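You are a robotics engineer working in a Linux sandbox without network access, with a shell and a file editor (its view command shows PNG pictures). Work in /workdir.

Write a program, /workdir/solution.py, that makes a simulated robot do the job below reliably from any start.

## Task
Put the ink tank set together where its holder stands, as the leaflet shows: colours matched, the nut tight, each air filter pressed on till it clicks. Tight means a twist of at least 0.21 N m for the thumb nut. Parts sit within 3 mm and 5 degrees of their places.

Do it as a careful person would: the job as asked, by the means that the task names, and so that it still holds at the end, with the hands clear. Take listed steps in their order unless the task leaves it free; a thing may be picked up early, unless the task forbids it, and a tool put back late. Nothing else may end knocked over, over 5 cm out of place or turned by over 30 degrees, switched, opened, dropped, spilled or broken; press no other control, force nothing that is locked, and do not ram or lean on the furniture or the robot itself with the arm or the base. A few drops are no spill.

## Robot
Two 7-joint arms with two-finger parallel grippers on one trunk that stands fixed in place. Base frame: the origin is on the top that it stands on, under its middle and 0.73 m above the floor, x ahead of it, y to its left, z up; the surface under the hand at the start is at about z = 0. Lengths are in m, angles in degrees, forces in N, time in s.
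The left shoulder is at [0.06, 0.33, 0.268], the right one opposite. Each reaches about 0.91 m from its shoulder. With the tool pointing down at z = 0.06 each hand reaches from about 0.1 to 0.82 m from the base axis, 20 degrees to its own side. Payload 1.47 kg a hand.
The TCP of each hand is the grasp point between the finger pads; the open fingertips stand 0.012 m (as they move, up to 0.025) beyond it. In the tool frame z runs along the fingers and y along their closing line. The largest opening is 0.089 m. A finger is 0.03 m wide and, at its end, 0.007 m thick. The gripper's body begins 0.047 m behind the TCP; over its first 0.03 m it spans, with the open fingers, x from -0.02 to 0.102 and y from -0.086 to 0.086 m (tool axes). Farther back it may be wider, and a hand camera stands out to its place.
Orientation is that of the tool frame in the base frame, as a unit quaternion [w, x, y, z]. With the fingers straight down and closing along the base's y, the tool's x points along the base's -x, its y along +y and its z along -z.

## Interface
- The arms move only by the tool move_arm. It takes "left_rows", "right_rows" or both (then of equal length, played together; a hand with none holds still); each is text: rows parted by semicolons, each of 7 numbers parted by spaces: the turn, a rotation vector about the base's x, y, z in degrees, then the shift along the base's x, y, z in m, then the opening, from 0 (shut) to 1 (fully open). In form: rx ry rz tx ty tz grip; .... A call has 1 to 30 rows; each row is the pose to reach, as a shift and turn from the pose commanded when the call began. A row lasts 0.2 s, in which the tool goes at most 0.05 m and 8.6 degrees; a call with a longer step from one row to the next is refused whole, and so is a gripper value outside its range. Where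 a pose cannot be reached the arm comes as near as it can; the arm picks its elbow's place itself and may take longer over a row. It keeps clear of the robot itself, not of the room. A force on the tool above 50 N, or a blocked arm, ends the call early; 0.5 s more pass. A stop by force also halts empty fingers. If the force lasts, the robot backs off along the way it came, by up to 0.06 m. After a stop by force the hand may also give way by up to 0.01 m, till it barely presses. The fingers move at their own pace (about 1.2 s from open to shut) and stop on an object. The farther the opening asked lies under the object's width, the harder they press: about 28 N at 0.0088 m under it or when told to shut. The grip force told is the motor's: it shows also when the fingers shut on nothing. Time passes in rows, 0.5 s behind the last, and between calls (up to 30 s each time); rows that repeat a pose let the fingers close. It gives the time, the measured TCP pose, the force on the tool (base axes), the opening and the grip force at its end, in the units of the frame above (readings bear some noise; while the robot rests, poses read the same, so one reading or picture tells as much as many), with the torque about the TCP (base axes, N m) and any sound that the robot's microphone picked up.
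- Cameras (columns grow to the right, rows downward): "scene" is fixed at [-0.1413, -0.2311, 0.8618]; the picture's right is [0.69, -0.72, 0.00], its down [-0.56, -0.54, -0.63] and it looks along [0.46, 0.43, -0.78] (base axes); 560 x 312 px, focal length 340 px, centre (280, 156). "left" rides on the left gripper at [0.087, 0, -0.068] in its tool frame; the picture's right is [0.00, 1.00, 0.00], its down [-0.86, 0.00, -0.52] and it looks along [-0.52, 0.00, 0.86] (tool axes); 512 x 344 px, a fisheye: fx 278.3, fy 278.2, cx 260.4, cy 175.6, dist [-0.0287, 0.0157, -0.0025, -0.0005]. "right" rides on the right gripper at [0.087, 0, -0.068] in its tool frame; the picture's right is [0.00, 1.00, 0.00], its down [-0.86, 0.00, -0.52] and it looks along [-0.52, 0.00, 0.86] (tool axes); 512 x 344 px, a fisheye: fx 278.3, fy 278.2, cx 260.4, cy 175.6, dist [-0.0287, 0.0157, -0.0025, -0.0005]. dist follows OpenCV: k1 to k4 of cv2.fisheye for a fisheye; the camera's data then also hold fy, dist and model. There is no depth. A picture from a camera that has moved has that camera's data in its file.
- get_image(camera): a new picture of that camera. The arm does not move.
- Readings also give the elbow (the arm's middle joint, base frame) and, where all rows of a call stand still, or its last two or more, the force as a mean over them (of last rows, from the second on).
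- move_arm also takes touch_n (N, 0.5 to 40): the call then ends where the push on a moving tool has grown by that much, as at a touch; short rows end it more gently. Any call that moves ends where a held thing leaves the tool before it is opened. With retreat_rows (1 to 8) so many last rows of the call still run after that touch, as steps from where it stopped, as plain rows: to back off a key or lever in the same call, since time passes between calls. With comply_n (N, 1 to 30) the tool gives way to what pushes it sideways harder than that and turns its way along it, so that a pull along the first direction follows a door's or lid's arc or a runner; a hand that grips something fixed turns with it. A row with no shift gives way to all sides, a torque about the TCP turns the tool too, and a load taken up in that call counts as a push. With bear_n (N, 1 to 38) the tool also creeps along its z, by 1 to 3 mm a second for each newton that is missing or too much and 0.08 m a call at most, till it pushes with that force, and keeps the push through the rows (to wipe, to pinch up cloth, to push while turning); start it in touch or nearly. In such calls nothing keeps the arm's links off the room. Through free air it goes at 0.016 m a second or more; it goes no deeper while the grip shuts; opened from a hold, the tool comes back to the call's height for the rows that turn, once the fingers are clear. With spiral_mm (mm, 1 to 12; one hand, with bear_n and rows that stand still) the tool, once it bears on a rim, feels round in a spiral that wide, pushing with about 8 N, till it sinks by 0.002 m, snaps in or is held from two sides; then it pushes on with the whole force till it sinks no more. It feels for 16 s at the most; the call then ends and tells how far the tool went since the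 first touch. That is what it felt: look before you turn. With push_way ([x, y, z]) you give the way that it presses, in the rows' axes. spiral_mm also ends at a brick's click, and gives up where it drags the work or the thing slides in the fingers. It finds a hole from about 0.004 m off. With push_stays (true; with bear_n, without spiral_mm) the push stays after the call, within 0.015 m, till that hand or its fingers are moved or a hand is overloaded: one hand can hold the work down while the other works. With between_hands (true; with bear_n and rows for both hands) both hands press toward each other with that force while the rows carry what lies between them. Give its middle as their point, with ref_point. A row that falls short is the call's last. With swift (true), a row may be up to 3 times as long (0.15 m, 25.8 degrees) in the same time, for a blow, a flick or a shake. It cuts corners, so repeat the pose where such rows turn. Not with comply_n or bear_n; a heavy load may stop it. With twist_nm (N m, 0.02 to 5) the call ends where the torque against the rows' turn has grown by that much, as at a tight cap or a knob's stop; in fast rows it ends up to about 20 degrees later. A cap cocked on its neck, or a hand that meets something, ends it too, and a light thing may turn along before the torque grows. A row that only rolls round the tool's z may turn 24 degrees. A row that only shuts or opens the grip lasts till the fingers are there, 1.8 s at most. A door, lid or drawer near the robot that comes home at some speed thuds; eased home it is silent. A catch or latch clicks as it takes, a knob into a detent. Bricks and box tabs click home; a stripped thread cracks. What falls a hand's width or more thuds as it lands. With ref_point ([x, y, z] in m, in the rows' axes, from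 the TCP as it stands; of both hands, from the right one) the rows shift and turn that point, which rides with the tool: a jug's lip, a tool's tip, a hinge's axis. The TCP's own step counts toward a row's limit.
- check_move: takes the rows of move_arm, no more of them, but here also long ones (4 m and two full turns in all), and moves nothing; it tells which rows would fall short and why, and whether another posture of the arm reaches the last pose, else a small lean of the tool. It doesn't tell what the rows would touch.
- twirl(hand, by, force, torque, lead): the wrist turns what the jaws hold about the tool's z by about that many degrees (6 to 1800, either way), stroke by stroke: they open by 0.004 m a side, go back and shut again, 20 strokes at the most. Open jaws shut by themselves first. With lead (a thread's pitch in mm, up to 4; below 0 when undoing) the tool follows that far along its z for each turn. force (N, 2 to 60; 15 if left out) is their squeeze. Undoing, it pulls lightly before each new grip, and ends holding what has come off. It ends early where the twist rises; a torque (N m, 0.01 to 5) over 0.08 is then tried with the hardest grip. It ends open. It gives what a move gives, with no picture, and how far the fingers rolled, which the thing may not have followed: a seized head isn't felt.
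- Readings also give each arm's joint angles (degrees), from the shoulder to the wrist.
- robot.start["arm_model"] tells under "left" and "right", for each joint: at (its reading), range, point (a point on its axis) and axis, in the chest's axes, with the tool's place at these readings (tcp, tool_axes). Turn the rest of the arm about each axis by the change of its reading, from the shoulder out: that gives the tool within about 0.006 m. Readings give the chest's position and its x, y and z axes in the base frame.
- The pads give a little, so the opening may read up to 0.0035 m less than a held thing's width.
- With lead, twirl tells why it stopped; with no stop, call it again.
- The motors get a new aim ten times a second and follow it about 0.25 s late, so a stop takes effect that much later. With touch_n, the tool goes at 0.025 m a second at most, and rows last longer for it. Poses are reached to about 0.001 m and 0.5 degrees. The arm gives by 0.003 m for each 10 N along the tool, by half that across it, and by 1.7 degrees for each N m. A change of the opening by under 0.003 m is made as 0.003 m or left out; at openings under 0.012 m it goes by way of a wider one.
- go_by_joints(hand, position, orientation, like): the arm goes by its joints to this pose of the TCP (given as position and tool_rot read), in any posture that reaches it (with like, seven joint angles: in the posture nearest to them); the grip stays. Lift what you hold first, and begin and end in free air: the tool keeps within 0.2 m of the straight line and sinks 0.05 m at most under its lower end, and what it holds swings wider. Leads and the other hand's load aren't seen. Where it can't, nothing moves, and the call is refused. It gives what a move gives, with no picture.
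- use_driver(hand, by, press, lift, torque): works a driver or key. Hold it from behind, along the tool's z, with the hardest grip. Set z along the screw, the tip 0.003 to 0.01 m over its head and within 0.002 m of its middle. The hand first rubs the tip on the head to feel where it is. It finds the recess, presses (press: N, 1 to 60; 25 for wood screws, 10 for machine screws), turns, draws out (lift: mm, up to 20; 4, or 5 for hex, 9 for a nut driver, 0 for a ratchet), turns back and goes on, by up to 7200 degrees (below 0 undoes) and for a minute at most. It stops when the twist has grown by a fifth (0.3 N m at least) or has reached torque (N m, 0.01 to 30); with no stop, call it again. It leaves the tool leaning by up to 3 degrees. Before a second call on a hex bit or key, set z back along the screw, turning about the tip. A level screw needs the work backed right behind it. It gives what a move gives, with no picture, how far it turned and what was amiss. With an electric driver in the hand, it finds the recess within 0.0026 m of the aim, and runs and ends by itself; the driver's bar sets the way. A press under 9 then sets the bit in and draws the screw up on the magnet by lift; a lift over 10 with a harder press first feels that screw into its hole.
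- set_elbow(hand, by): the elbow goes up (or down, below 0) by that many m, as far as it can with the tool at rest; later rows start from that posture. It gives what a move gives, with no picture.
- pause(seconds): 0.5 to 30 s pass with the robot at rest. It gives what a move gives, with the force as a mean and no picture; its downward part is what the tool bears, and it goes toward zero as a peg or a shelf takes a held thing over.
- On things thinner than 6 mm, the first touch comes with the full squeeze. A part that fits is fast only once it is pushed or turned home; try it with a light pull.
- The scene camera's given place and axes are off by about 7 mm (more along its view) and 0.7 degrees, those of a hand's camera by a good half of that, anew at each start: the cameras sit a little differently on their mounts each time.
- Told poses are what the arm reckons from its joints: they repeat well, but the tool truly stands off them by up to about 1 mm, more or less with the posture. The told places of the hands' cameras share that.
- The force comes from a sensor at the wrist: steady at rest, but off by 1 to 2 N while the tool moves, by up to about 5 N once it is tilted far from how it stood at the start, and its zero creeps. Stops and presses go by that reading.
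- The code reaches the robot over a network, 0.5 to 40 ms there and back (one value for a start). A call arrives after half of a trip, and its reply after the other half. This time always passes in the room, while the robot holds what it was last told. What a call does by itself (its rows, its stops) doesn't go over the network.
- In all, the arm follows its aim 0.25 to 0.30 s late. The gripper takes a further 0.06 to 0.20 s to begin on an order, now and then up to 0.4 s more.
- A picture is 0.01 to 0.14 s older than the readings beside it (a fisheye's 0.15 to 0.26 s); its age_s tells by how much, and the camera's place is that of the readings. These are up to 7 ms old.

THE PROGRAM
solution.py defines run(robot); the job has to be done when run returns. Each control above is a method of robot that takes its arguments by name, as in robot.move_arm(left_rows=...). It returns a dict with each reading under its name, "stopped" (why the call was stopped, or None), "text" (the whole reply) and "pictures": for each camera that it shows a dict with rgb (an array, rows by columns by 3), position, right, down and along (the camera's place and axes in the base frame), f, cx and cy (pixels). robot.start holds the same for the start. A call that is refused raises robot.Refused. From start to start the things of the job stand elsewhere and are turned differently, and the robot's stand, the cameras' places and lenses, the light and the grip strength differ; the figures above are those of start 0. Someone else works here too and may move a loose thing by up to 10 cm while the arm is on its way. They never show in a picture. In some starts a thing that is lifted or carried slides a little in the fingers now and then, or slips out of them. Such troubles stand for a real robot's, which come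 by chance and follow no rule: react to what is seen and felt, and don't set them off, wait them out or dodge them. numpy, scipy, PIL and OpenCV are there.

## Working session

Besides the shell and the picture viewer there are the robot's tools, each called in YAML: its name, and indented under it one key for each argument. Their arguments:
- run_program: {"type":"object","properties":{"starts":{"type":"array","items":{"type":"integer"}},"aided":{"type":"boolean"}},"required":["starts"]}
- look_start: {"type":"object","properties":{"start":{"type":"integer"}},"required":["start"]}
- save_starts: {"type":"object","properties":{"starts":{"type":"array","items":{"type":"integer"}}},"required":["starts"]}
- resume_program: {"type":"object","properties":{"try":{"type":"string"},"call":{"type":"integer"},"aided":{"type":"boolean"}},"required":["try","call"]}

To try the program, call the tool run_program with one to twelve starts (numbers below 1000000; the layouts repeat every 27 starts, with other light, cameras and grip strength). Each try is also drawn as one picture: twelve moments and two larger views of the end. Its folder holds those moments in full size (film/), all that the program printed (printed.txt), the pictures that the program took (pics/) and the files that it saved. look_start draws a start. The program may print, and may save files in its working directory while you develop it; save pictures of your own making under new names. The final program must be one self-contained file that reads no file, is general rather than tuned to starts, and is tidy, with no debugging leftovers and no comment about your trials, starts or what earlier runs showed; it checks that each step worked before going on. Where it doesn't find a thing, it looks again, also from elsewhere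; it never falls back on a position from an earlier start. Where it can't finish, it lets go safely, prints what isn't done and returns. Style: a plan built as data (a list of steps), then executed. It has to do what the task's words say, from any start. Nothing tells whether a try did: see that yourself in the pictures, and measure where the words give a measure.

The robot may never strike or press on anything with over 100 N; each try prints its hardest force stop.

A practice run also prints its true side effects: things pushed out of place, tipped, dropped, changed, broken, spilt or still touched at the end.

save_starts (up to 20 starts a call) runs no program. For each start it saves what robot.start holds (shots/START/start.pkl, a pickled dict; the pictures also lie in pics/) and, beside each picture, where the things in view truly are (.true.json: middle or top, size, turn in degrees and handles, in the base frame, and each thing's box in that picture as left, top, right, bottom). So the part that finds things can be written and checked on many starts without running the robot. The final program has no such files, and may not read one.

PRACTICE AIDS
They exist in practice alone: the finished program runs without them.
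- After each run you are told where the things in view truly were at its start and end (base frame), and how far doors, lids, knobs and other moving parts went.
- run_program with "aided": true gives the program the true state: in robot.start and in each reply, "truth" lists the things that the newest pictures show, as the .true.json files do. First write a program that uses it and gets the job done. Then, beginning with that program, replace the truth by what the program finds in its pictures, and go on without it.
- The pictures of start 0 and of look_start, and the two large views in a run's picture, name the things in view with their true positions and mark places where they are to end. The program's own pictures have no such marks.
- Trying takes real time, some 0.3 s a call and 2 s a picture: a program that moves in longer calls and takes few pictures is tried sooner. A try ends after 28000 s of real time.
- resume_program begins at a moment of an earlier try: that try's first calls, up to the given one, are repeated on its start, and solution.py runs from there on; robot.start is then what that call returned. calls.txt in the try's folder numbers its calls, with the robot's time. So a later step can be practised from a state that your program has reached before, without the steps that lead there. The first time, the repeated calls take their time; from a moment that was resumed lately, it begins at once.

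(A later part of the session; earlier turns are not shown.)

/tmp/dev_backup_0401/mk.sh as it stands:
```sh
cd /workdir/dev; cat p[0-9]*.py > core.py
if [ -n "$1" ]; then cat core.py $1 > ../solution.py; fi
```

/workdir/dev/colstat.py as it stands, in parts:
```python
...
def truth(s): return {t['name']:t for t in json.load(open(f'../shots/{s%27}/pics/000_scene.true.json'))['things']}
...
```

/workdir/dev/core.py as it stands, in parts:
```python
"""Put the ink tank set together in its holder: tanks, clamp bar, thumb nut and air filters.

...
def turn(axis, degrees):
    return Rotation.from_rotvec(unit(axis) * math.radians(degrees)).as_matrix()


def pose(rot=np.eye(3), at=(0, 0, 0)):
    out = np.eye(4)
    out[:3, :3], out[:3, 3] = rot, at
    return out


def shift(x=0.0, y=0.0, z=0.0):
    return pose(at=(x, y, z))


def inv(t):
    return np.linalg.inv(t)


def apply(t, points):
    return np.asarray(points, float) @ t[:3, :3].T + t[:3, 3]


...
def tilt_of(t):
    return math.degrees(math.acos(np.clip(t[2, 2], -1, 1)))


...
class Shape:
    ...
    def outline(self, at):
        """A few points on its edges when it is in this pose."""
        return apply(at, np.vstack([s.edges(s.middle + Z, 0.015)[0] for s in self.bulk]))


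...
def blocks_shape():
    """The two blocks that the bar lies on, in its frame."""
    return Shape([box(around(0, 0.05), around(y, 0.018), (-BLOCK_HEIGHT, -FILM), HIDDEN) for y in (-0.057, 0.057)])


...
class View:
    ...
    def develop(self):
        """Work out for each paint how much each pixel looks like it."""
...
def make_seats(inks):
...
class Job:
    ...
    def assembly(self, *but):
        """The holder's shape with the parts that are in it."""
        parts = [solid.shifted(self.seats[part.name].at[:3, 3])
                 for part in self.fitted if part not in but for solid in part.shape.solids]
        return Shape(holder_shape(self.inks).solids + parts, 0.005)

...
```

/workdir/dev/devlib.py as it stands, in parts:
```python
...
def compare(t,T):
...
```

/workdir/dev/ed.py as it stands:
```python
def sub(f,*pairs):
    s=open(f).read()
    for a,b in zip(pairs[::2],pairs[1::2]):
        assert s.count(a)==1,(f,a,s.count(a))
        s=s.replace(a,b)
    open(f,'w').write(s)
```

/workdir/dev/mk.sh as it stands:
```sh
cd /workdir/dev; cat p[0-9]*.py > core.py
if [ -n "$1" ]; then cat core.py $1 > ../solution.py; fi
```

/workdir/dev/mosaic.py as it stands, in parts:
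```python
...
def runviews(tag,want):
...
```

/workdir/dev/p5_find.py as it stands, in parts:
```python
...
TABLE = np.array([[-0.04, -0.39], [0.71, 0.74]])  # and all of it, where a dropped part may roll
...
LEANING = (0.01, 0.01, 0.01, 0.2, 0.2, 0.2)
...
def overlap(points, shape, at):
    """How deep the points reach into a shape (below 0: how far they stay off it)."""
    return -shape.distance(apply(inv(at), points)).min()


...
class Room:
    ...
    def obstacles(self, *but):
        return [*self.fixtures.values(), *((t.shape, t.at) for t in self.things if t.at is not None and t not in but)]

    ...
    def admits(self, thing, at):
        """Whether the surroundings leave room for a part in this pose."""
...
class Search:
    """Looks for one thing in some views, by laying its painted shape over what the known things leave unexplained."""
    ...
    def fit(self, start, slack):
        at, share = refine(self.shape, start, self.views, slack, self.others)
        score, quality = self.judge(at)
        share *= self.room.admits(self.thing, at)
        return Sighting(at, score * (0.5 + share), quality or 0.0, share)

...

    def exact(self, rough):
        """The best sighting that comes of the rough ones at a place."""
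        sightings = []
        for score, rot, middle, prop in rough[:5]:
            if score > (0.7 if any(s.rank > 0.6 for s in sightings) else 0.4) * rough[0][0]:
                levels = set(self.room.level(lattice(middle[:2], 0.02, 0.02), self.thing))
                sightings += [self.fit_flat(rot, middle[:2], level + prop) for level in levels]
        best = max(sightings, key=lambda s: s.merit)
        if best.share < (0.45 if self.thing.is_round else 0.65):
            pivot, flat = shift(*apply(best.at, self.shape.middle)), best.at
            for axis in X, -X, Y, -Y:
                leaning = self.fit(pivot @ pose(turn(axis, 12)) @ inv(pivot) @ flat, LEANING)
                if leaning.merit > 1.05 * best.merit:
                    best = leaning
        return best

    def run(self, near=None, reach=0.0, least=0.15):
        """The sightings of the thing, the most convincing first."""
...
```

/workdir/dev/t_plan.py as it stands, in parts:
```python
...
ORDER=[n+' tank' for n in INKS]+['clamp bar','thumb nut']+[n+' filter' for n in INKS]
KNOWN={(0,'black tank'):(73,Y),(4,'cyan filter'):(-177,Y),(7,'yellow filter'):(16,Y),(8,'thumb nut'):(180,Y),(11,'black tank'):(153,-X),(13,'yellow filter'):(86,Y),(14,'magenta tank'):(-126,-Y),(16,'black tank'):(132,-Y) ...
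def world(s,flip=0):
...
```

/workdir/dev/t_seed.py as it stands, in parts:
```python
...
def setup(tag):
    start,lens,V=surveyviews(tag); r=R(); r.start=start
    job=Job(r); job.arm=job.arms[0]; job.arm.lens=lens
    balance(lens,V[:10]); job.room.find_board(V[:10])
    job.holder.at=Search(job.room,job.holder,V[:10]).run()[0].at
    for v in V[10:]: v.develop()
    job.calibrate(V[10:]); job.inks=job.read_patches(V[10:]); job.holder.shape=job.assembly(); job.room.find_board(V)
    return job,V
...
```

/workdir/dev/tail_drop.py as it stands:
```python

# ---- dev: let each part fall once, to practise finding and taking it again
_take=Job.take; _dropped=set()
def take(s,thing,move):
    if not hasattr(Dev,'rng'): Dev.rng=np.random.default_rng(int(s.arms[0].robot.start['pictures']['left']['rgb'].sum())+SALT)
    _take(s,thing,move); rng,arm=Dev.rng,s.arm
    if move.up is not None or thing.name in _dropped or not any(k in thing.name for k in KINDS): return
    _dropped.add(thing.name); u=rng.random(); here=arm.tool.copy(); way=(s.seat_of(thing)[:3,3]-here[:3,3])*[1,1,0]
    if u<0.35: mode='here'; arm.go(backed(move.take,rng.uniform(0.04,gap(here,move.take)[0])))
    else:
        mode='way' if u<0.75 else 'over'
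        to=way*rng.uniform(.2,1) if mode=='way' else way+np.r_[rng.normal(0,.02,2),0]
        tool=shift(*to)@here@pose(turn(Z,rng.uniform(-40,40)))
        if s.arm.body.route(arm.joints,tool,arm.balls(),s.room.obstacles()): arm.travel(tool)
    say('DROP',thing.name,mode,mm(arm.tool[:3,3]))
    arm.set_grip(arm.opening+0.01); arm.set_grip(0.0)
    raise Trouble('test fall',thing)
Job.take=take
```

View /tmp/a.png

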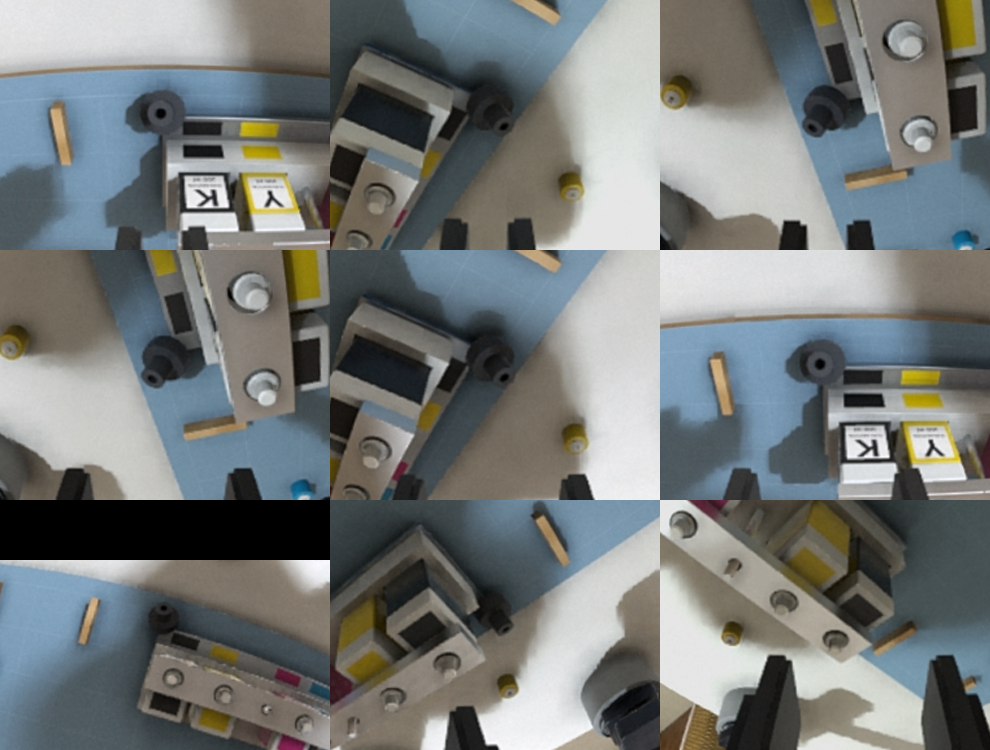

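```bash
cd /workdir/dev; cp p5_find.py /tmp/p5_old.py; python3 - <<'E'
from ed import sub
sub('p5_find.py','''        best = max(sightings, key=lambda s: s.merit)
        if best.share < (0.45 if self.thing.is_round else 0.65):
            pivot, flat = shift(*apply(best.at, self.shape.middle)), best.at
            for axis in X, -X, Y, -Y:
                leaning = self.fit(pivot @ pose(turn(axis, 12)) @ inv(pivot) @ flat, LEANING)
                if leaning.merit > 1.05 * best.merit:
                    best = leaning
        return best
''','''        best, *rest = sorted(sightings, key=lambda s: -s.merit)
        rivals = [s for s in rest if s.merit > 0.75 * best.merit and s.at[2, :3] @ best.at[2, :3] < 0.7]
        return best if best.share > 0.65 else max(map(self.lean, [best, *rivals[:1]]), key=lambda s: s.merit)
''','''    def exact(self, rough):''','''    def lean(self, seen):
        """Tilt a sighting for as long as that fits the views clearly better: the thing may lean on something."""
        for _ in range(3):
            pivot = shift(*apply(seen.at, self.shape.middle))
            tilted = [self.fit(pivot @ pose(turn(axis, 14)) @ inv(pivot) @ seen.at, LEANING) for axis in (X, -X, Y, -Y)]
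            best = max(tilted, key=lambda s: s.merit)
            if best.merit < 1.05 * seen.merit or best.share < seen.share + 0.05:
                break
            seen = best
        return seen

    def exact(self, rough):''')
E
sh mk.sh; cat mosaic.py | head -30; cat > t_near.py <<'E'
"""t_near.py RUN name x,y a-b ...: close search for a thing in pictures a..b with everything before it fitted"""
from t_seed import *
from mosaic import runviews
from t_plan import ORDER
import time
tag,name=sys.argv[1],sys.argv[2].replace('_',' '); near=np.array([float(x) for x in sys.argv[3].split(',')])
job,V=setup(tag); job.seats=make_seats(job.inks); lens=job.arm.lens
for t in list(job.things.values())[1:]:
    r=Search(job.room,t,V).run(); t.at=r[0].at if r else None
    if len(t.props)>1: job.room.fixtures['blocks']=blocks_shape(),t.at
for n in ORDER[:ORDER.index(name)]: job.fitted.append(job.things[n]); job.room.things.remove(job.things[n])
job.holder.shape=job.assembly(); t=job.things[name]; t.at=None
for r in sys.argv[4:]:
    a,b=map(int,r.split('-')); W=runviews(tag,range(a,b+1))
    for v in W: v.lens=lens; v.develop()
    t0=time.time(); S=Search(job.room,t,W)
    print(r,' | '.join('%s axis %s tilt %.0f q %.2f sh %.2f'%((1000*apply(x.at,t.shape.middle)).round(),x.at[:2,2].round(2),tilt_of(x.at),x.quality,x.share) for x in (S.run(near,.16) if b-a<5 else S.run())),'t %.1f'%(time.time()-t0),flush=True)
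E
export OMP_NUM_THREADS=1 OPENBLAS_NUM_THREADS=1; python3 t_near.py 021_start96 thumb_nut 0.21,0.07 99-101 102-104 115-117 128-130 141-143 157-159 161-163 174-176 187-189 203-205 216-218 220-222 236-238 105-114 118-127 131-140 147-156
```

```text
import sys; sys.path.insert(0,'/workdir/dev')
from devlib import *
from tr import calls
def runviews(tag,want):
    n=0; V=[]; lens={}; last=None
    for name,kw,o in calls(tag):
        if name=='start':
            for h in('left','right'):
                p=o['pictures'][h]; lens[h]=Lens(dict(p,rgb=cv2.imdecode(p['rgb'],1)))
        if name=='get_image':
            n+=1
            if n in want:
                h=kw['camera']; p=o['pictures'][h]; V.append(View(dict(p,rgb=cv2.imdecode(p['rgb'],1)),lens[h],toolof(last,h),last[h+'_opening']))
        elif isinstance(o,dict): last=o
    return V
if __name__=='__main__':
    V=runviews(sys.argv[1],range(int(sys.argv[2]),int(sys.argv[3])+1))
    xs,ys=np.arange(1.0,-.2,-.002),np.arange(1.0,-1.0,-.002)
    G=np.stack(np.meshgrid(xs,ys,indexing='ij'),-1); P=raised(G,0.0); S=[]
    for v in V:
        uv=v.project(P); im=sample(np.float32(v.raw),uv); im[~v.lens.shows(uv)|((uv[...,1]>200)&(abs(uv[...,0]-260)<110))]=np.nan; S.append(im)
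    im=np.uint8(np.nan_to_num(np.nanmedian(S,0)))
    for x in np.arange(0,1,.2): cv2.putText(im,'%.1f'%x,(0,int((1-x)/.002)),0,.4,(255,0,0)); im[int((1-x)/.002),::6]=255,0,0
    for y in np.arange(-.8,1,.2): cv2.putText(im,'%.1f'%y,(int((1-y)/.002),12),0,.4,(255,0,0)); im[::6,int((1-y)/.002)]=255,0,0
    Image.fromarray(im).save('/tmp/a.png')
99-101 [212.  70.  31.] axis [-0. -0.] tilt 180 q 0.93 sh 0.47 t 1.5
102-104 [208.  69.  28.] axis [0.46 0.09] tilt 152 q 0.83 sh 0.68 t 2.1
115-117 [208.  69.  28.] axis [0.46 0.08] tilt 152 q 0.85 sh 0.72 t 1.8
128-130 [208.  68.  28.] axis [0.46 0.08] tilt 152 q 0.85 sh 0.72 t 2.1
141-143 [208.  68.  28.] axis [0.46 0.08] tilt 152 q 0.83 sh 0.69 t 2.6
157-159 [208.  69.  28.] axis [0.44 0.05] tilt 154 q 0.87 sh 0.69 t 1.8
161-163 [208.  69.  28.] axis [0.45 0.07] tilt 153 q 0.84 sh 0.71 t 2.0
174-176 [208.  68.  28.] axis [0.47 0.09] tilt 151 q 0.85 sh 0.69 t 2.3
187-189 [208.  69.  28.] axis [0.46 0.09] tilt 152 q 0.82 sh 0.67 t 2.4
203-205 [208.  69.  28.] axis [0.45 0.08] tilt 153 q 0.84 sh 0.73 t 1.7
216-218 [213.  70.  28.] axis [-0.25 -0.2 ] tilt 162 q 0.82 sh 0.58 t 2.2
220-222 [208.  69.  28.] axis [0.47 0.09] tilt 152 q 0.85 sh 0.69 t 2.5
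236-238 [209.  69.  31.] axis [-0. -0.] tilt 180 q 0.97 sh 0.67 | [280. 171.  55.] axis [0.21 0.14] tilt 166 q 0.83 sh 0.25 t 4.5
105-114 [207.  69.  28.] axis [0.44 0.06] tilt 154 q 0.86 sh 0.72 t 4.6
118-127 [209.  68.  29.] axis [0.31 0.1 ] tilt 161 q 0.93 sh 0.78 t 5.0
131-140 [208.  69.  26.] axis [0.41 0.11] tilt 155 q 0.97 sh 0.77 | [279. 167.  59.] axis [-0. -0.] tilt 180 q 0.81 sh 0.22 t 12.0
147-156 [207.  68.  28.] axis [0.45 0.07] tilt 153 q 0.86 sh 0.73 t 4.6
```

```bash
cd /workdir/dev; python3 - <<'E'
from ed import sub
sub('p5_find.py','''            tilted = [self.fit(pivot @ pose(turn(axis, 14)) @ inv(pivot) @ seen.at, LEANING) for axis in (X, -X, Y, -Y)]
            best = max(tilted, key=lambda s: s.merit)
''','''            tilts = [pivot @ pose(turn(turn(Z, side) @ X, 16)) @ inv(pivot) for side in range(0, 360, 60)]
            best = max((self.fit(tilt @ seen.at, LEANING) for tilt in tilts), key=lambda s: s.merit)
''')
E
sh mk.sh; cat > t_false.py <<'E'
"""t_false.py RUN...: the best false sightings (the true part is known), in the survey and in close views"""
from t_seed import *
from mosaic import runviews
import time
for tag in sys.argv[1:]:
    s=int(tag.split('start')[1]); T=truth(s); job,V=setup(tag); lens=job.arm.lens; out=[]; t0=time.time()
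    for t in list(job.things.values())[1:]:
        r=Search(job.room,t,V).run(); t.at=r[0].at if r else None
        if len(t.props)>1: job.room.fixtures['blocks']=blocks_shape(),t.at
        c=compare(t,T)
        if c[0] in 'Bm' or r[0].rank<t.plain+.1: out.append('%s %s %s'%(t.name,c,r and 'sh %.2f'%r[0].share))
    t1=time.time()-t0
    for n in 'thumb nut','black filter','black tank','clamp bar':
        t=replace(job.things[n],at=None); o=[]
        for W in V[:10],V[10:13]:
            r=Search(job.room,t,W).run(); o.append('%.2f%s'%(r[0].rank,' '+str((apply(r[0].at,t.shape.middle)*1000).round()) if r[0].rank>.4 else '') if r else '-')
        out.append(n[-6:]+' '+' '.join(o))
    print(tag,'t %.0f'%t1,' | '.join(out),flush=True)
E
export OMP_NUM_THREADS=1 OPENBLAS_NUM_THREADS=1; (python3 t_near.py 021_start96 thumb_nut 0.21,0.07 99-101 102-104 115-117 216-218 236-238 > /tmp/o1; python3 t_false.py 021_start81 021_start83 021_start87 021_start88 >> /tmp/o1 2>&1) & python3 t_false.py 021_start89 021_start94 021_start95 021_start96 021_start97 > /tmp/o2 2>&1; wait; cat /tmp/o1 /tmp/o2
```

```text
Still running in the background as job /tmp/bash_jobs.1000/fe10781e1fcc (pid 4432).
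```

```bash
cat /tmp/bash_jobs.1000/fe10781e1fcc/stdout /tmp/bash_jobs.1000/fe10781e1fcc/stderr
```

```text
99-101 [212.  70.  31.] axis [-0. -0.] tilt 180 q 0.93 sh 0.47 t 1.7
102-104 [208.  69.  28.] axis [0.45 0.08] tilt 153 q 0.83 sh 0.67 t 2.4
115-117 [208.  69.  28.] axis [0.45 0.07] tilt 153 q 0.86 sh 0.72 t 3.0
216-218 [208.  69.  28.] axis [0.46 0.09] tilt 152 q 0.83 sh 0.68 t 3.1
236-238 [209.  69.  31.] axis [-0. -0.] tilt 180 q 0.97 sh 0.67 | [279. 171.  55.] axis [0.22 0.16] tilt 164 q 0.84 sh 0.25 t 5.1
021_start81 t 24 mb nut 0.50 [326. 570.  14.] 0.50 [-55. 685.  15.] | filter 0.53 [ 246. -129.   18.] 0.57 [-50. 718.   8.] | k tank 0.62 [293. 591.  17.] 0.39 | mp bar - 0.59 [528. 266.   9.]
021_start83 t 29 mb nut 0.32 0.45 [-51. 705.  15.] | filter 0.47 [ 241. -144.   19.] 0.55 [-51. 710.  11.] | k tank 0.30 0.35 | mp bar - 0.34
021_start87 t 60 magenta tank d[0.1, -1.5, -0.0] tilt 0(+0) yaw+0 sh 0.48 | cyan filter BAD d[1.2, 1.7, -1.3] tilt 88(-6) yaw+0 sh 0.73 | mb nut 0.60 [119. 156.  21.] 0.52 [177. 452.  15.] | filter 0.36 0.64 [203. 364.  19.] | k tank - 0.40 [-73. 719.  23.] | mp bar 0.28 0.42 [535. 125.  13.]
021_start88 t 36 mb nut 0.50 [200. 489.  19.] 0.35 | filter 0.41 [207. 483.  19.] 0.55 [-47. 700.  10.] | k tank - 0.30 | mp bar 0.32 0.37
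021_start89 t 20 mb nut 0.50 [166. -55.  10.] 0.67 [171. -53.  13.] | filter 0.79 [ 244. -132.   17.] 0.71 [174. -51.  10.] | k tank - 0.46 [-55. 699.  35.] | mp bar - 0.50 [533. 129.  11.]
021_start94 t 18 mb nut 0.35 0.43 [-57. 687.  15.] | filter 0.56 [ 244. -134.   19.] 0.56 [-34. 743.  10.] | k tank 0.40 0.33 | mp bar - 0.50 [535. 113.   9.]
021_start95 t 27 mb nut 0.60 [171. 352.   9.] 0.64 [157. 430.  23.] | filter 0.67 [174. 376.  12.] 0.69 [175. 369.  10.] | k tank - 0.40 [-78. 626.  29.] | mp bar 0.20 0.16
021_start96 t 32 mb nut 0.22 0.37 | filter 0.61 [176. 414.  10.] 0.42 [-53. 703.  10.] | k tank 0.20 0.35 | mp bar 0.30 0.48 [533. 122.  10.]
021_start97 t 20 mb nut 0.48 [306. 562.  16.] 0.45 [-54. 712.  14.] | filter 0.42 [305. 556.  10.] 0.79 [-50. 709.   8.] | k tank 0.22 0.36 | mp bar 0.45 [295. 185.  17.] 0.64 [526. 113.   8.]
```

```bash
cd /workdir/dev; mkdir -p /tmp/old; cp *.py /tmp/old/; cd /tmp/old; cp /tmp/p5_old.py p5_find.py; cat p[0-9]*.py > core.py; sed -i "s#sys.path.insert(0,'/workdir/dev')#pass#" *.py; export OMP_NUM_THREADS=1 OPENBLAS_NUM_THREADS=1; python3 t_false.py 021_start81 021_start83 021_start87 021_start88 > /tmp/o1 2>&1 & python3 t_false.py 021_start89 021_start94 021_start95 021_start96 021_start97 > /tmp/o2 2>&1; wait; cat /tmp/o1 /tmp/o2
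```

```text
021_start81 t 22 mb nut 0.50 [326. 569.  14.] 0.50 [-55. 685.  15.] | filter 0.48 [328. 564.   5.] 0.47 [-49. 717.  10.] | k tank 0.64 [293. 591.  17.] 0.37 | mp bar - 0.42 [526. 273.  11.]
021_start83 t 24 mb nut 0.31 0.45 [-51. 705.  15.] | filter 0.47 [ 241. -144.   19.] 0.49 [-53. 713.  10.] | k tank 0.30 0.35 | mp bar - 0.34
021_start87 t 42 magenta tank d[0.1, -1.5, -0.0] tilt 0(+0) yaw+0 sh 0.48 | mb nut 0.30 0.52 [177. 452.  15.] | filter 0.37 0.64 [203. 364.  19.] | k tank - 0.35 | mp bar 0.24 0.43 [534. 124.  11.]
021_start88 t 29 mb nut 0.50 [200. 489.  19.] 0.35 | filter 0.41 [207. 483.  19.] 0.55 [-47. 700.  10.] | k tank - 0.31 | mp bar 0.30 0.37
021_start89 t 18 mb nut 0.49 [167. -56.   9.] 0.67 [171. -53.  13.] | filter 0.55 [ 243. -134.   19.] 0.71 [174. -51.  10.] | k tank - 0.40 [-57. 702.  34.] | mp bar - 0.50 [533. 129.  11.]
021_start94 t 16 mb nut 0.40 0.43 [-57. 687.  15.] | filter 0.56 [ 244. -134.   19.] 0.56 [-34. 743.  10.] | k tank - 0.33 | mp bar 0.29 0.50 [535. 113.   9.]
021_start95 t 21 mb nut 0.58 [171. 351.  15.] 0.59 [172. 349.  15.] | filter 0.54 [175. 373.  10.] 0.57 [175. 369.  10.] | k tank - 0.38 | mp bar 0.24 0.16
021_start96 t 23 mb nut 0.22 0.37 | filter 0.61 [176. 414.  10.] 0.42 [-53. 703.  10.] | k tank 0.20 0.25 | mp bar 0.30 0.48 [533. 122.  10.]
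021_start97 t 18 mb nut 0.46 [305. 562.  16.] 0.44 [-54. 693.  15.] | filter 0.42 [305. 556.  10.] 0.48 [-52. 710.  10.] | k tank 0.22 0.35 | mp bar - 0.49 [526. 112.   7.]
```

```bash
cd /workdir/dev; grep -n "def admits" -A10 p5_find.py; grep -n "admits\|rank > 0.7" p*.py t_*.py
```

```text
158:    def admits(self, thing, at):
159-        """Whether the surroundings leave room for a part in this pose."""
160-        points, holder = thing.shape.outline(at), self.things[0]
161-        if thing is holder:
162-            return True
163-        fast = [*self.robot, self.ground[0], self.board]
164-        fast += [(solid, holder.at) for solid in holder.shape.bulk[1:] if not solid.round]
165-        return overlap(points, *self.fixtures["leaflet"]) < 0.009 and all(overlap(points, *one) < 0.005 for one in fast)
166-
167-
168-class Search:
p5_find.py:158:    def admits(self, thing, at):
p5_find.py:241:        share *= self.room.admits(self.thing, at)
p5_find.py:297:                if sightings[-1].rank > 0.7:
```

```bash
cd /workdir/dev; python3 - <<'E'
from ed import sub
sub('p5_find.py','''    def admits(self, thing, at):
        """Whether the surroundings leave room for a part in this pose."""
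        points, holder = thing.shape.outline(at), self.things[0]
        if thing is holder:
            return True
        fast = [*self.robot, self.ground[0], self.board]
        fast += [(solid, holder.at) for solid in holder.shape.bulk[1:] if not solid.round]
        return overlap(points, *self.fixtures["leaflet"]) < 0.009 and all(overlap(points, *one) < 0.005 for one in fast)
''','''    def odds(self, thing, at):
        """How far a part's pose is to be believed, by the room that is left for it; loose things may have moved."""
        holder, leaflet = self.things[0], self.fixtures["leaflet"]
        if thing is holder:
            return 1.0
        points, xy = thing.shape.outline(at), apply(at, thing.shape.middle)[:2]
        fast = [*self.robot, self.ground[0], self.board]
        fast += [(solid, holder.at) for solid in holder.shape.bulk[1:] if not solid.round]
        loose = [one for one in self.obstacles(thing, holder) if one is not leaflet]
        if (math.dist(xy, np.clip(xy, *TABLE)) > 0.005 or overlap(points, *leaflet) > 0.009
                or any(overlap(points, *one) > 0.005 for one in fast)):
            return 0.0
        return 0.7 if any(overlap(points, *one) > 0.004 for one in loose) else 1.0
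''','self.room.admits(self.thing, at)','self.room.odds(self.thing, at)',
'if sightings[-1].rank > 0.7:','if sightings[-1].rank > self.thing.plain + 0.25:')
E
sh mk.sh; export OMP_NUM_THREADS=1 OPENBLAS_NUM_THREADS=1; (python3 t_false.py 021_start81 021_start83 021_start87 021_start88 > /tmp/o1 2>&1 & python3 t_false.py 021_start89 021_start95 021_start96 021_start97 > /tmp/o2 2>&1; wait); cat /tmp/o1 /tmp/o2
```

```text
Still running in the background as job /tmp/bash_jobs.1000/05de21cb914e (pid 4679).
```

```bash
cat /tmp/bash_jobs.1000/05de21cb914e/stdout /tmp/bash_jobs.1000/05de21cb914e/stderr; ps aux --sort=-%cpu | head -4 | cut -c1-150
```

```text
021_start81 t 41 mb nut 0.35 0.33 | filter 0.47 [328. 563.   5.] 0.37 | k tank 0.62 [293. 591.  17.] - | mp bar - 0.59 [528. 266.   9.]
021_start83 t 58 mb nut 0.32 0.44 [509. 124.  24.] | filter 0.33 0.35 | k tank 0.21 0.35 | mp bar - 0.34
021_start87 t 62 magenta tank d[0.1, -1.5, -0.0] tilt 0(+0) yaw+0 sh 0.48 | cyan filter BAD d[1.2, 1.7, -1.3] tilt 88(-6) yaw+0 sh 0.73 | mb nut 0.28 0.52 [177. 452.  15.] | filter 0.36 0.56 [ 57. -14.  10.] | k tank - - | mp bar 0.28 0.42 [535. 125.  13.]
021_start88 t 57 mb nut 0.35 0.35 | filter 0.31 0.45 [-43. 704.  10.] | k tank - - | mp bar 0.32 0.37
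021_start89 t 21 mb nut 0.35 0.70 [170. -54.  12.] | filter 0.60 [174. -65.   7.] 0.71 [174. -51.  10.] | k tank - - | mp bar - 0.50 [533. 129.  11.]
021_start95 t 26 mb nut 0.42 [171. 352.   9.] 0.64 [157. 430.  23.] | filter 0.47 [174. 376.  12.] 0.53 [173. 339.   8.] | k tank - - | mp bar 0.20 0.16
021_start96 t 32 mb nut 0.22 - | filter 0.44 [ 55. -10.   6.] 0.42 [-44. 706.  11.] | k tank 0.20 - | mp bar 0.30 0.48 [533. 122.  10.]
021_start97 t 20 mb nut 0.33 0.39 | filter 0.42 [305. 556.  10.] 0.52 [299. 233.  18.] | k tank 0.15 0.16 | mp bar 0.45 [295. 185.  17.] 0.64 [526. 113.   8.]
USER       PID %CPU %MEM    VSZ   RSS TTY      STAT START   TIME COMMAND
root      3817  0.4  0.0      0     0 ?        I    20:40   0:31 [kdamond.0]
root         1  0.2  0.3  65444 13404 ?        S<Ll 10:33   1:29 /process_api --firecracker-init --addr 0.0.0.0:2024 --max-ws-buffer-size 32768 --bloc
```

```bash
cd /workdir/dev; cat > tail_right.py <<'E'

# ---- dev: prefer the right arm for some parts, to practise the fallback
_cm=choose_move
def choose_move(bodies,t,s,*a):
    if t.name not in('clamp bar','cyan filter','black filter','thumb nut'): return _cm(bodies,t,s,*a)
    r=_cm(bodies[::-1],t,s,*a)
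    return r and (1-r[0],r[1])
E
sh mk.sh tail.py; cat tail_right.py >> ../solution.py; python3 -m py_compile ../solution.py && echo ok
```

```text
ok
```

run_program:
  starts: [113,100,108]

```text
start 113: the program ran to its end; ended at 1102 s after 612 calls; force stops 0; side effects: none; picture: runs/022_start113/film.png
truly, at the start (base frame, m): cyan ink tank middle [0.448, 0.348, 0.059], turned 106.0 degrees; magenta ink tank middle [0.191, 0.542, 0.059], turned -179.0 degrees; yellow ink tank middle [0.347, 0.408, 0.059], turned -77.0 degrees; black ink tank middle [0.154, 0.461, 0.05], turned 68.0 degrees; clamp bar middle [0.232, -0.065, 0.026], turned -90.0 degrees; cyan air filter middle [0.282, -0.142, 0.02], turned -14.0 degrees; magenta air filter middle [0.386, 0.06, 0.02], turned 129.0 degrees; yellow air filter middle [0.295, -0.027, 0.02], turned -168.0 degrees; black air filter middle [0.341, -0.217, 0.01], turned 172.0 degrees; thumb nut middle [0.127, 0.171, 0.014], turned 57.0 degrees; leaflet middle [0.635, 0.175, 0.133], turned -90.0 degrees; blue project board middle [0.355, 0.175, 0.011], turned -90.0 degrees; tank holder middle [0.262, 0.175, 0.064], turned -90.0 degrees
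truly, at the end (base frame, m): cyan ink tank middle [0.27, 0.253, 0.067], turned -90.0 degrees; magenta ink tank middle [0.27, 0.21, 0.067], turned -90.0 degrees; yellow ink tank middle [0.27, 0.139, 0.067], turned -90.0 degrees; black ink tank middle [0.27, 0.096, 0.067], turned -90.0 degrees; clamp bar middle [0.26, 0.175, 0.102], turned -90.0 degrees; cyan air filter middle [0.26, 0.253, 0.12], turned 179.0 degrees; magenta air filter middle [0.26, 0.21, 0.12], turned -46.0 degrees; yellow air filter middle [0.26, 0.139, 0.12], turned 130.0 degrees; black air filter middle [0.26, 0.096, 0.12], turned 70.0 degrees; thumb nut middle [0.26, 0.175, 0.121], turned 121.0 degrees; box of coloured card middle [-0.005, -0.63, 0.039], turned 180.0 degrees
put the thumb nut on the stud: the right arm can't get there: it found no way there; nothing moved
put the thumb nut on the stud: the right arm can't get there: it found no way there; nothing moved
The set is put together.

start 100: the program ran to its end; ended at 1103 s after 601 calls; force stops 0; side effects: none; picture: runs/022_start100/film.png
truly, at the start (base frame, m): cyan ink tank middle [0.341, 0.314, 0.059], turned -3.0 degrees; magenta ink tank middle [0.217, 0.363, 0.059], turned 4.0 degrees; yellow ink tank middle [0.377, 0.451, 0.059], turned 74.0 degrees; black ink tank middle [0.203, 0.523, 0.059], turned -42.0 degrees; clamp bar middle [0.232, -0.065, 0.026], turned -90.0 degrees; cyan air filter middle [0.281, -0.217, 0.01], turned -180.0 degrees; magenta air filter middle [0.45, 0.115, 0.02], turned 81.0 degrees; yellow air filter middle [0.29, -0.029, 0.02], turned -34.0 degrees; black air filter middle [0.405, -0.112, 0.02], turned -126.0 degrees; thumb nut middle [0.172, 0.278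, 0.014], turned -138.0 degrees; blue project board middle [0.355, 0.175, 0.011], turned -90.0 degrees; leaflet middle [0.642, 0.221, 0.133], turned -90.0 degrees; tank holder middle [0.262, 0.175, 0.064], turned -90.0 degrees
truly, at the end (base frame, m): cyan ink tank middle [0.27, 0.253, 0.067], turned -90.0 degrees; magenta ink tank middle [0.27, 0.212, 0.067], turned -90.0 degrees; yellow ink tank middle [0.27, 0.139, 0.067], turned -90.0 degrees; black ink tank middle [0.27, 0.097, 0.067], turned -90.0 degrees; clamp bar middle [0.259, 0.176, 0.102], turned -90.0 degrees; cyan air filter middle [0.26, 0.253, 0.12], turned 167.0 degrees; magenta air filter middle [0.26, 0.212, 0.12], turned 84.0 degrees; yellow air filter middle [0.26, 0.139, 0.12], turned -98.0 degrees; black air filter middle [0.26, 0.097, 0.12], turned -125.0 degrees; thumb nut middle [0.26, 0.175, 0.121], turned -162.0 degrees; box of coloured card middle [-0.005, -0.63, 0.039], turned -180.0 degrees
put the thumb nut on the stud: the right arm can't get there: it found no way there; nothing moved
The set is put together.

start 108: the program ran to its end; ended at 1025 s after 560 calls; force stops 0; side effects: none; picture: runs/022_start108/film.png
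truly, at the start (base frame, m): cyan ink tank middle [0.392, 0.107, 0.059], turned -162.0 degrees; magenta ink tank middle [0.319, 0.479, 0.059], turned 83.0 degrees; yellow ink tank middle [0.398, 0.495, 0.059], turned 32.0 degrees; black ink tank middle [0.305, 0.611, 0.017], turned 105.0 degrees; clamp bar middle [0.232, -0.065, 0.026], turned -90.0 degrees; cyan air filter middle [0.29, -0.129, 0.02], turned 146.0 degrees; magenta air filter middle [0.373, 0.196, 0.02], turned -94.0 degrees; yellow air filter middle [0.296, -0.035, 0.02], turned -148.0 degrees; black air filter middle [0.419, -0.152, 0.02], turned 17.0 degrees; thumb nut middle [0.305, 0.01, 0.023], turned -180.0 degrees; blue project board middle [0.355, 0.175, 0.011], turned -90.0 degrees; tank holder middle [0.262, 0.175, 0.064], turned -90.0 degrees; leaflet middle [0.635, 0.175, 0.133], turned -90.0 degrees
truly, at the end (base frame, m): cyan ink tank middle [0.27, 0.253, 0.067], turned -90.0 degrees; magenta ink tank middle [0.271, 0.211, 0.067], turned -90.0 degrees; yellow ink tank middle [0.27, 0.139, 0.067], turned -90.0 degrees; black ink tank middle [0.27, 0.097, 0.067], turned -90.0 degrees; clamp bar middle [0.26, 0.176, 0.102], turned -90.0 degrees; cyan air filter middle [0.26, 0.253, 0.12], turned -102.0 degrees; magenta air filter middle [0.261, 0.21, 0.12], turned 53.0 degrees; yellow air filter middle [0.26, 0.139, 0.12], turned 157.0 degrees; black air filter middle [0.26, 0.097, 0.12], turned 11.0 degrees; thumb nut middle [0.26, 0.175, 0.121], turned -37.0 degrees; box of coloured card middle [-0.005, -0.63, 0.039], turned -180.0 degrees
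put the cyan filter on its tank: the fingers didn't shut on the cyan filter
The set is put together.
```

```bash
cd /workdir/dev; for r in 113 100 108; do echo == $r; grep "  move \|TROUBLE\|REFUSED\|calibrate \|out of reach" ../runs/022_start$r/log.txt | cut -c1-120 | awk '/move R|TROUBLE|REFUSED|calibrate|reach/' ; done; grep -B8 -A3 "didn't shut" ../runs/022_start108/log.txt | cut -c1-160
```

```text
== 113
  43    57   calibrate [259.2 174.2 9.0] tilt 0.0 yaw 0.2 share 0.86 [1.2 3.2 11.8 -0.4 3.9 2.9]
  43    57   calibrate [279.3 174.3 9.0] tilt 0.0 yaw -179.8 share 0.65 [1.5 2.9 11.9 -1.2 2.8 1.8]
 217   350   calibrate [259.2 174.5 9.0] tilt 0.0 yaw 0.1 share 0.73 [3.4 2.7 0.8 1.4 0.2 -1.2]
 217   350   calibrate [279.5 174.4 9.0] tilt 0.0 yaw -179.9 share 0.34 [3.2 2.0 0.7 -1.7 0.9 -0.5]
 253   401 REFUSED go_by_joints it found no way there; nothing moved
 255   404 REFUSED go_by_joints it found no way there; nothing moved
 257   407 REFUSED go_by_joints it found no way there; nothing moved
 257   407 TROUBLE the right arm can't get there: it found no way there; nothing moved
 270   431 REFUSED go_by_joints it found no way there; nothing moved
 272   432 REFUSED go_by_joints it found no way there; nothing moved
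 274   433 REFUSED go_by_joints it found no way there; nothing moved
 274   433 TROUBLE the right arm can't get there: it found no way there; nothing moved
== 100
  43    62   calibrate [260.0 174.9 9.0] tilt 0.0 yaw -0.1 share 0.83 [-1.1 2.1 -1.1 -3.1 1.5 1.8]
  43    62   calibrate [280.0 174.9 9.0] tilt 0.0 yaw 179.9 share 0.64 [-1.1 2.2 -0.9 -2.9 1.3 1.6]
 222   374   calibrate [260.1 175.0 9.0] tilt 0.0 yaw 0.2 share 0.68 [1.3 3.8 -1.8 1.2 2.2 1.5]
 222   374   calibrate [280.3 175.0 9.0] tilt 0.0 yaw -179.8 share 0.31 [1.6 3.0 -1.8 -1.7 1.3 0.5]
 222   374   calibrate [245.1 173.1 9.0] tilt 0.0 yaw 0.3 share 0.35 [1.4 -6.8 -10.8 4.3 2.3 1.5]
 222   374   calibrate [272.1 175.2 9.0] tilt 0.0 yaw -179.7 share 0.23 [1.6 -2.1 -7.8 1.8 1.1 0.3]
 222   374   calibrate [260.1 175.0 9.0] tilt 0.0 yaw 0.2 share 0.68 [1.3 3.8 -1.8 1.2 2.2 1.5]
 222   374   calibrate [280.3 175.0 9.0] tilt 0.0 yaw -179.8 share 0.31 [1.6 3.0 -1.8 -1.7 1.3 0.5]
 222   374   calibrate [260.1 171.7 9.0] tilt 0.0 yaw 0.2 share 0.53 [-1.6 3.7 -1.9 1.3 1.0 1.6]
 222   374   calibrate [280.7 168.6 9.0] tilt 0.0 yaw -179.6 share 0.17 [-4.2 3.1 -1.5 -1.1 -1.4 0.4]
 222   374   calibrate [253.0 169.2 9.0] tilt 0.0 yaw 0.4 share 0.29 [-3.2 -1.7 -5.6 2.6 -0.7 0.6]
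 222   374   calibrate [272.2 168.4 9.0] tilt 0.0 yaw -179.7 share 0.15 [-4.0 -2.1 -7.1 2.4 -1.9 -0.2]
 222   374   calibrate [260.1 171.7 9.0] tilt 0.0 yaw 0.2 share 0.53 [-1.6 3.7 -1.9 1.3 1.0 1.7]
 222   374   calibrate [280.9 168.7 9.0] tilt 0.0 yaw -179.8 share 0.18 [-4.1 3.2 -1.5 -1.1 -1.3 0.6]
 222   374   calibrate [260.1 175.0 9.0] tilt 0.0 yaw 0.2 share 0.68 [1.3 3.8 -1.7 1.2 2.2 1.4]
 222   374   calibrate [280.4 176.6 9.0] tilt 0.0 yaw -179.8 share 0.23 [2.9 3.0 -1.6 -1.6 2.2 0.8]
 222   374   calibrate [251.8 179.8 9.0] tilt 0.0 yaw 0.3 share 0.34 [5.6 -2.3 -8.0 1.3 2.9 0.3]
 222   374   calibrate [272.2 177.4 9.0] tilt 0.0 yaw -179.8 share 0.24 [3.5 -2.1 -7.9 1.7 2.1 0.4]
 222   374   calibrate [260.1 175.0 9.0] tilt 0.0 yaw 0.2 share 0.68 [1.4 3.8 -1.7 1.2 2.1 1.4]
 222   374   calibrate [280.4 179.0 9.0] tilt 0.0 yaw -179.8 share 0.22 [4.9 3.1 -1.7 -1.5 3.5 1.2]
 259   460 REFUSED go_by_joints it found no way there; nothing moved
 261   463 REFUSED go_by_joints it found no way there; nothing moved
 263   465 REFUSED go_by_joints it found no way there; nothing moved
 263   465 TROUBLE the right arm can't get there: it found no way there; nothing moved
 370   785 REFUSED go_by_joints it found no way there; nothing moved
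== 108
  43    59   calibrate [259.3 175.1 9.0] tilt 0.0 yaw -0.4 share 0.84 [2.6 0.2 -0.1 -0.8 0.7 -0.4]
  43    59   calibrate [279.3 175.0 9.0] tilt 0.0 yaw 179.6 share 0.64 [2.7 0.2 -0.1 -0.8 0.4 -0.6]
 221   341   calibrate [259.2 174.4 9.0] tilt 0.0 yaw 0.3 share 0.71 [-0.7 -1.2 3.5 3.7 0.8 1.0]
 221   341   calibrate [279.6 174.6 9.0] tilt 0.0 yaw -179.7 share 0.32 [-0.6 -1.9 3.4 0.2 0.6 0.8]
 221   341   calibrate [265.8 174.3 9.0] tilt 0.0 yaw 0.3 share 0.34 [-0.4 -5.4 -2.1 4.9 0.1 0.2]
 221   341   calibrate [287.6 174.2 9.0] tilt 0.0 yaw -179.9 share 0.18 [-0.4 -6.4 -2.5 4.0 -0.2 0.0]
 221   341   calibrate [259.2 174.4 9.0] tilt 0.0 yaw 0.3 share 0.71 [-0.7 -1.2 3.5 3.6 0.8 1.0]
 221   341   calibrate [285.3 175.0 9.0] tilt 0.0 yaw -179.6 share 0.21 [-0.5 2.0 6.8 -1.1 -0.1 0.1]
 221   341   calibrate [259.3 172.3 9.0] tilt 0.0 yaw 0.3 share 0.60 [-2.4 -1.2 3.4 3.5 -0.9 0.2]
 221   341   calibrate [279.9 170.3 9.0] tilt 0.0 yaw -179.6 share 0.22 [-4.1 -1.8 3.5 1.1 -2.1 -0.3]
 221   341   calibrate [259.3 171.5 9.0] tilt 0.0 yaw 0.3 share 0.58 [-3.0 -1.3 3.4 3.4 -1.4 0.0]
 221   341   calibrate [271.8 169.7 9.0] tilt 0.0 yaw -179.7 share 0.22 [-4.3 -6.8 -3.3 4.0 -2.3 -0.3]
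 221   341   calibrate [259.3 171.0 9.0] tilt 0.0 yaw 0.3 share 0.48 [-3.6 -1.1 3.5 2.9 -1.3 0.3]
 221   341   calibrate [285.1 170.8 9.0] tilt 0.0 yaw -179.5 share 0.18 [-3.9 1.8 6.0 -0.7 -2.4 -0.6]
 221   341   calibrate [259.2 177.2 9.0] tilt 0.0 yaw 0.3 share 0.58 [2.0 -1.3 3.4 3.1 1.2 0.4]
 221   341   calibrate [279.8 179.1 9.0] tilt 0.0 yaw -179.8 share 0.23 [3.6 -1.7 3.5 0.8 1.9 0.3]
 221   341   calibrate [255.5 177.8 9.0] tilt 0.0 yaw 0.4 share 0.47 [2.9 -4.2 0.9 2.3 0.7 -0.6]
 221   341   calibrate [271.7 179.8 9.0] tilt 0.0 yaw -179.8 share 0.22 [4.2 -6.5 -2.9 4.6 2.3 0.4]
 221   341   calibrate [259.7 177.6 9.0] tilt 0.0 yaw 0.3 share 0.45 [2.4 -1.4 3.7 1.3 1.1 0.1]
 221   341   calibrate [285.4 179.5 9.0] tilt 0.0 yaw -179.7 share 0.17 [3.4 2.1 6.3 -0.9 2.4 0.8]
 313   661 TROUBLE the fingers didn't shut on the cyan filter
 303   645   move L merit 9.7 w 0.021 up None tool [292.8 -131.6 37.0] tilt 180.0 yaw -39.7 held [-4.0 -0.0 28.0]
 305   651     . move_arm  [292.5 -131.8 173.6] F [0.2, 1.0, 0.0] op 0.0332   
 307   652   watch pic 74 ['yellow filter 0.94/61', 'black filter 0.98/30']
 307   652   refine pic 74 r 0.018 d [-0.1 -0.2 0.0] rot [-0. -0.  4.] share 0.97
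 310   655   refine pic 75 r 0.018 d [-0.3 0.2 0.0] rot [-0.  -0.  -0.6] share 0.96
 311   656     . move_arm  [292.5 -131.4 101.7] F [0.1, 0.8, -0.1] op 0.0332   
 312   660     . move_arm {'touch_n': 5.0} [292.0 -131.6 37.1] F [0.3, 0.6, -0.1] op 0.0332   
 313   661     . move_arm  [292.8 -130.7 36.8] F [0.2, 0.7, -0.1] op 0.0   
 313   661 TROUBLE the fingers didn't shut on the cyan filter
 314   662     . move_arm  [292.8 -130.7 36.7] F [0.3, 0.6, -0.2] op 0.0119   
 324   678   search cyan filter pic 78 3 views: [358.9 -126.5 9.0] tilt 0.0 yaw -5.2 q 0.86 sh 0.93
 333   694   search cyan filter pic 81 3 views: [358.7 -126.6 9.0] tilt 0.0 yaw 2.4 q 0.88 sh 0.97
```

```bash
cd /workdir/dev; sh mk.sh tail.py; (echo 'SALT,KINDS=1,("tank","nut")'; cat tail_drop.py; echo '_mp=make_plan
def make_plan(job): p=_mp(job); return p[:7]+p[-1:]') >> ../solution.py; python3 -m py_compile ../solution.py && echo ok
```

```text
ok
```

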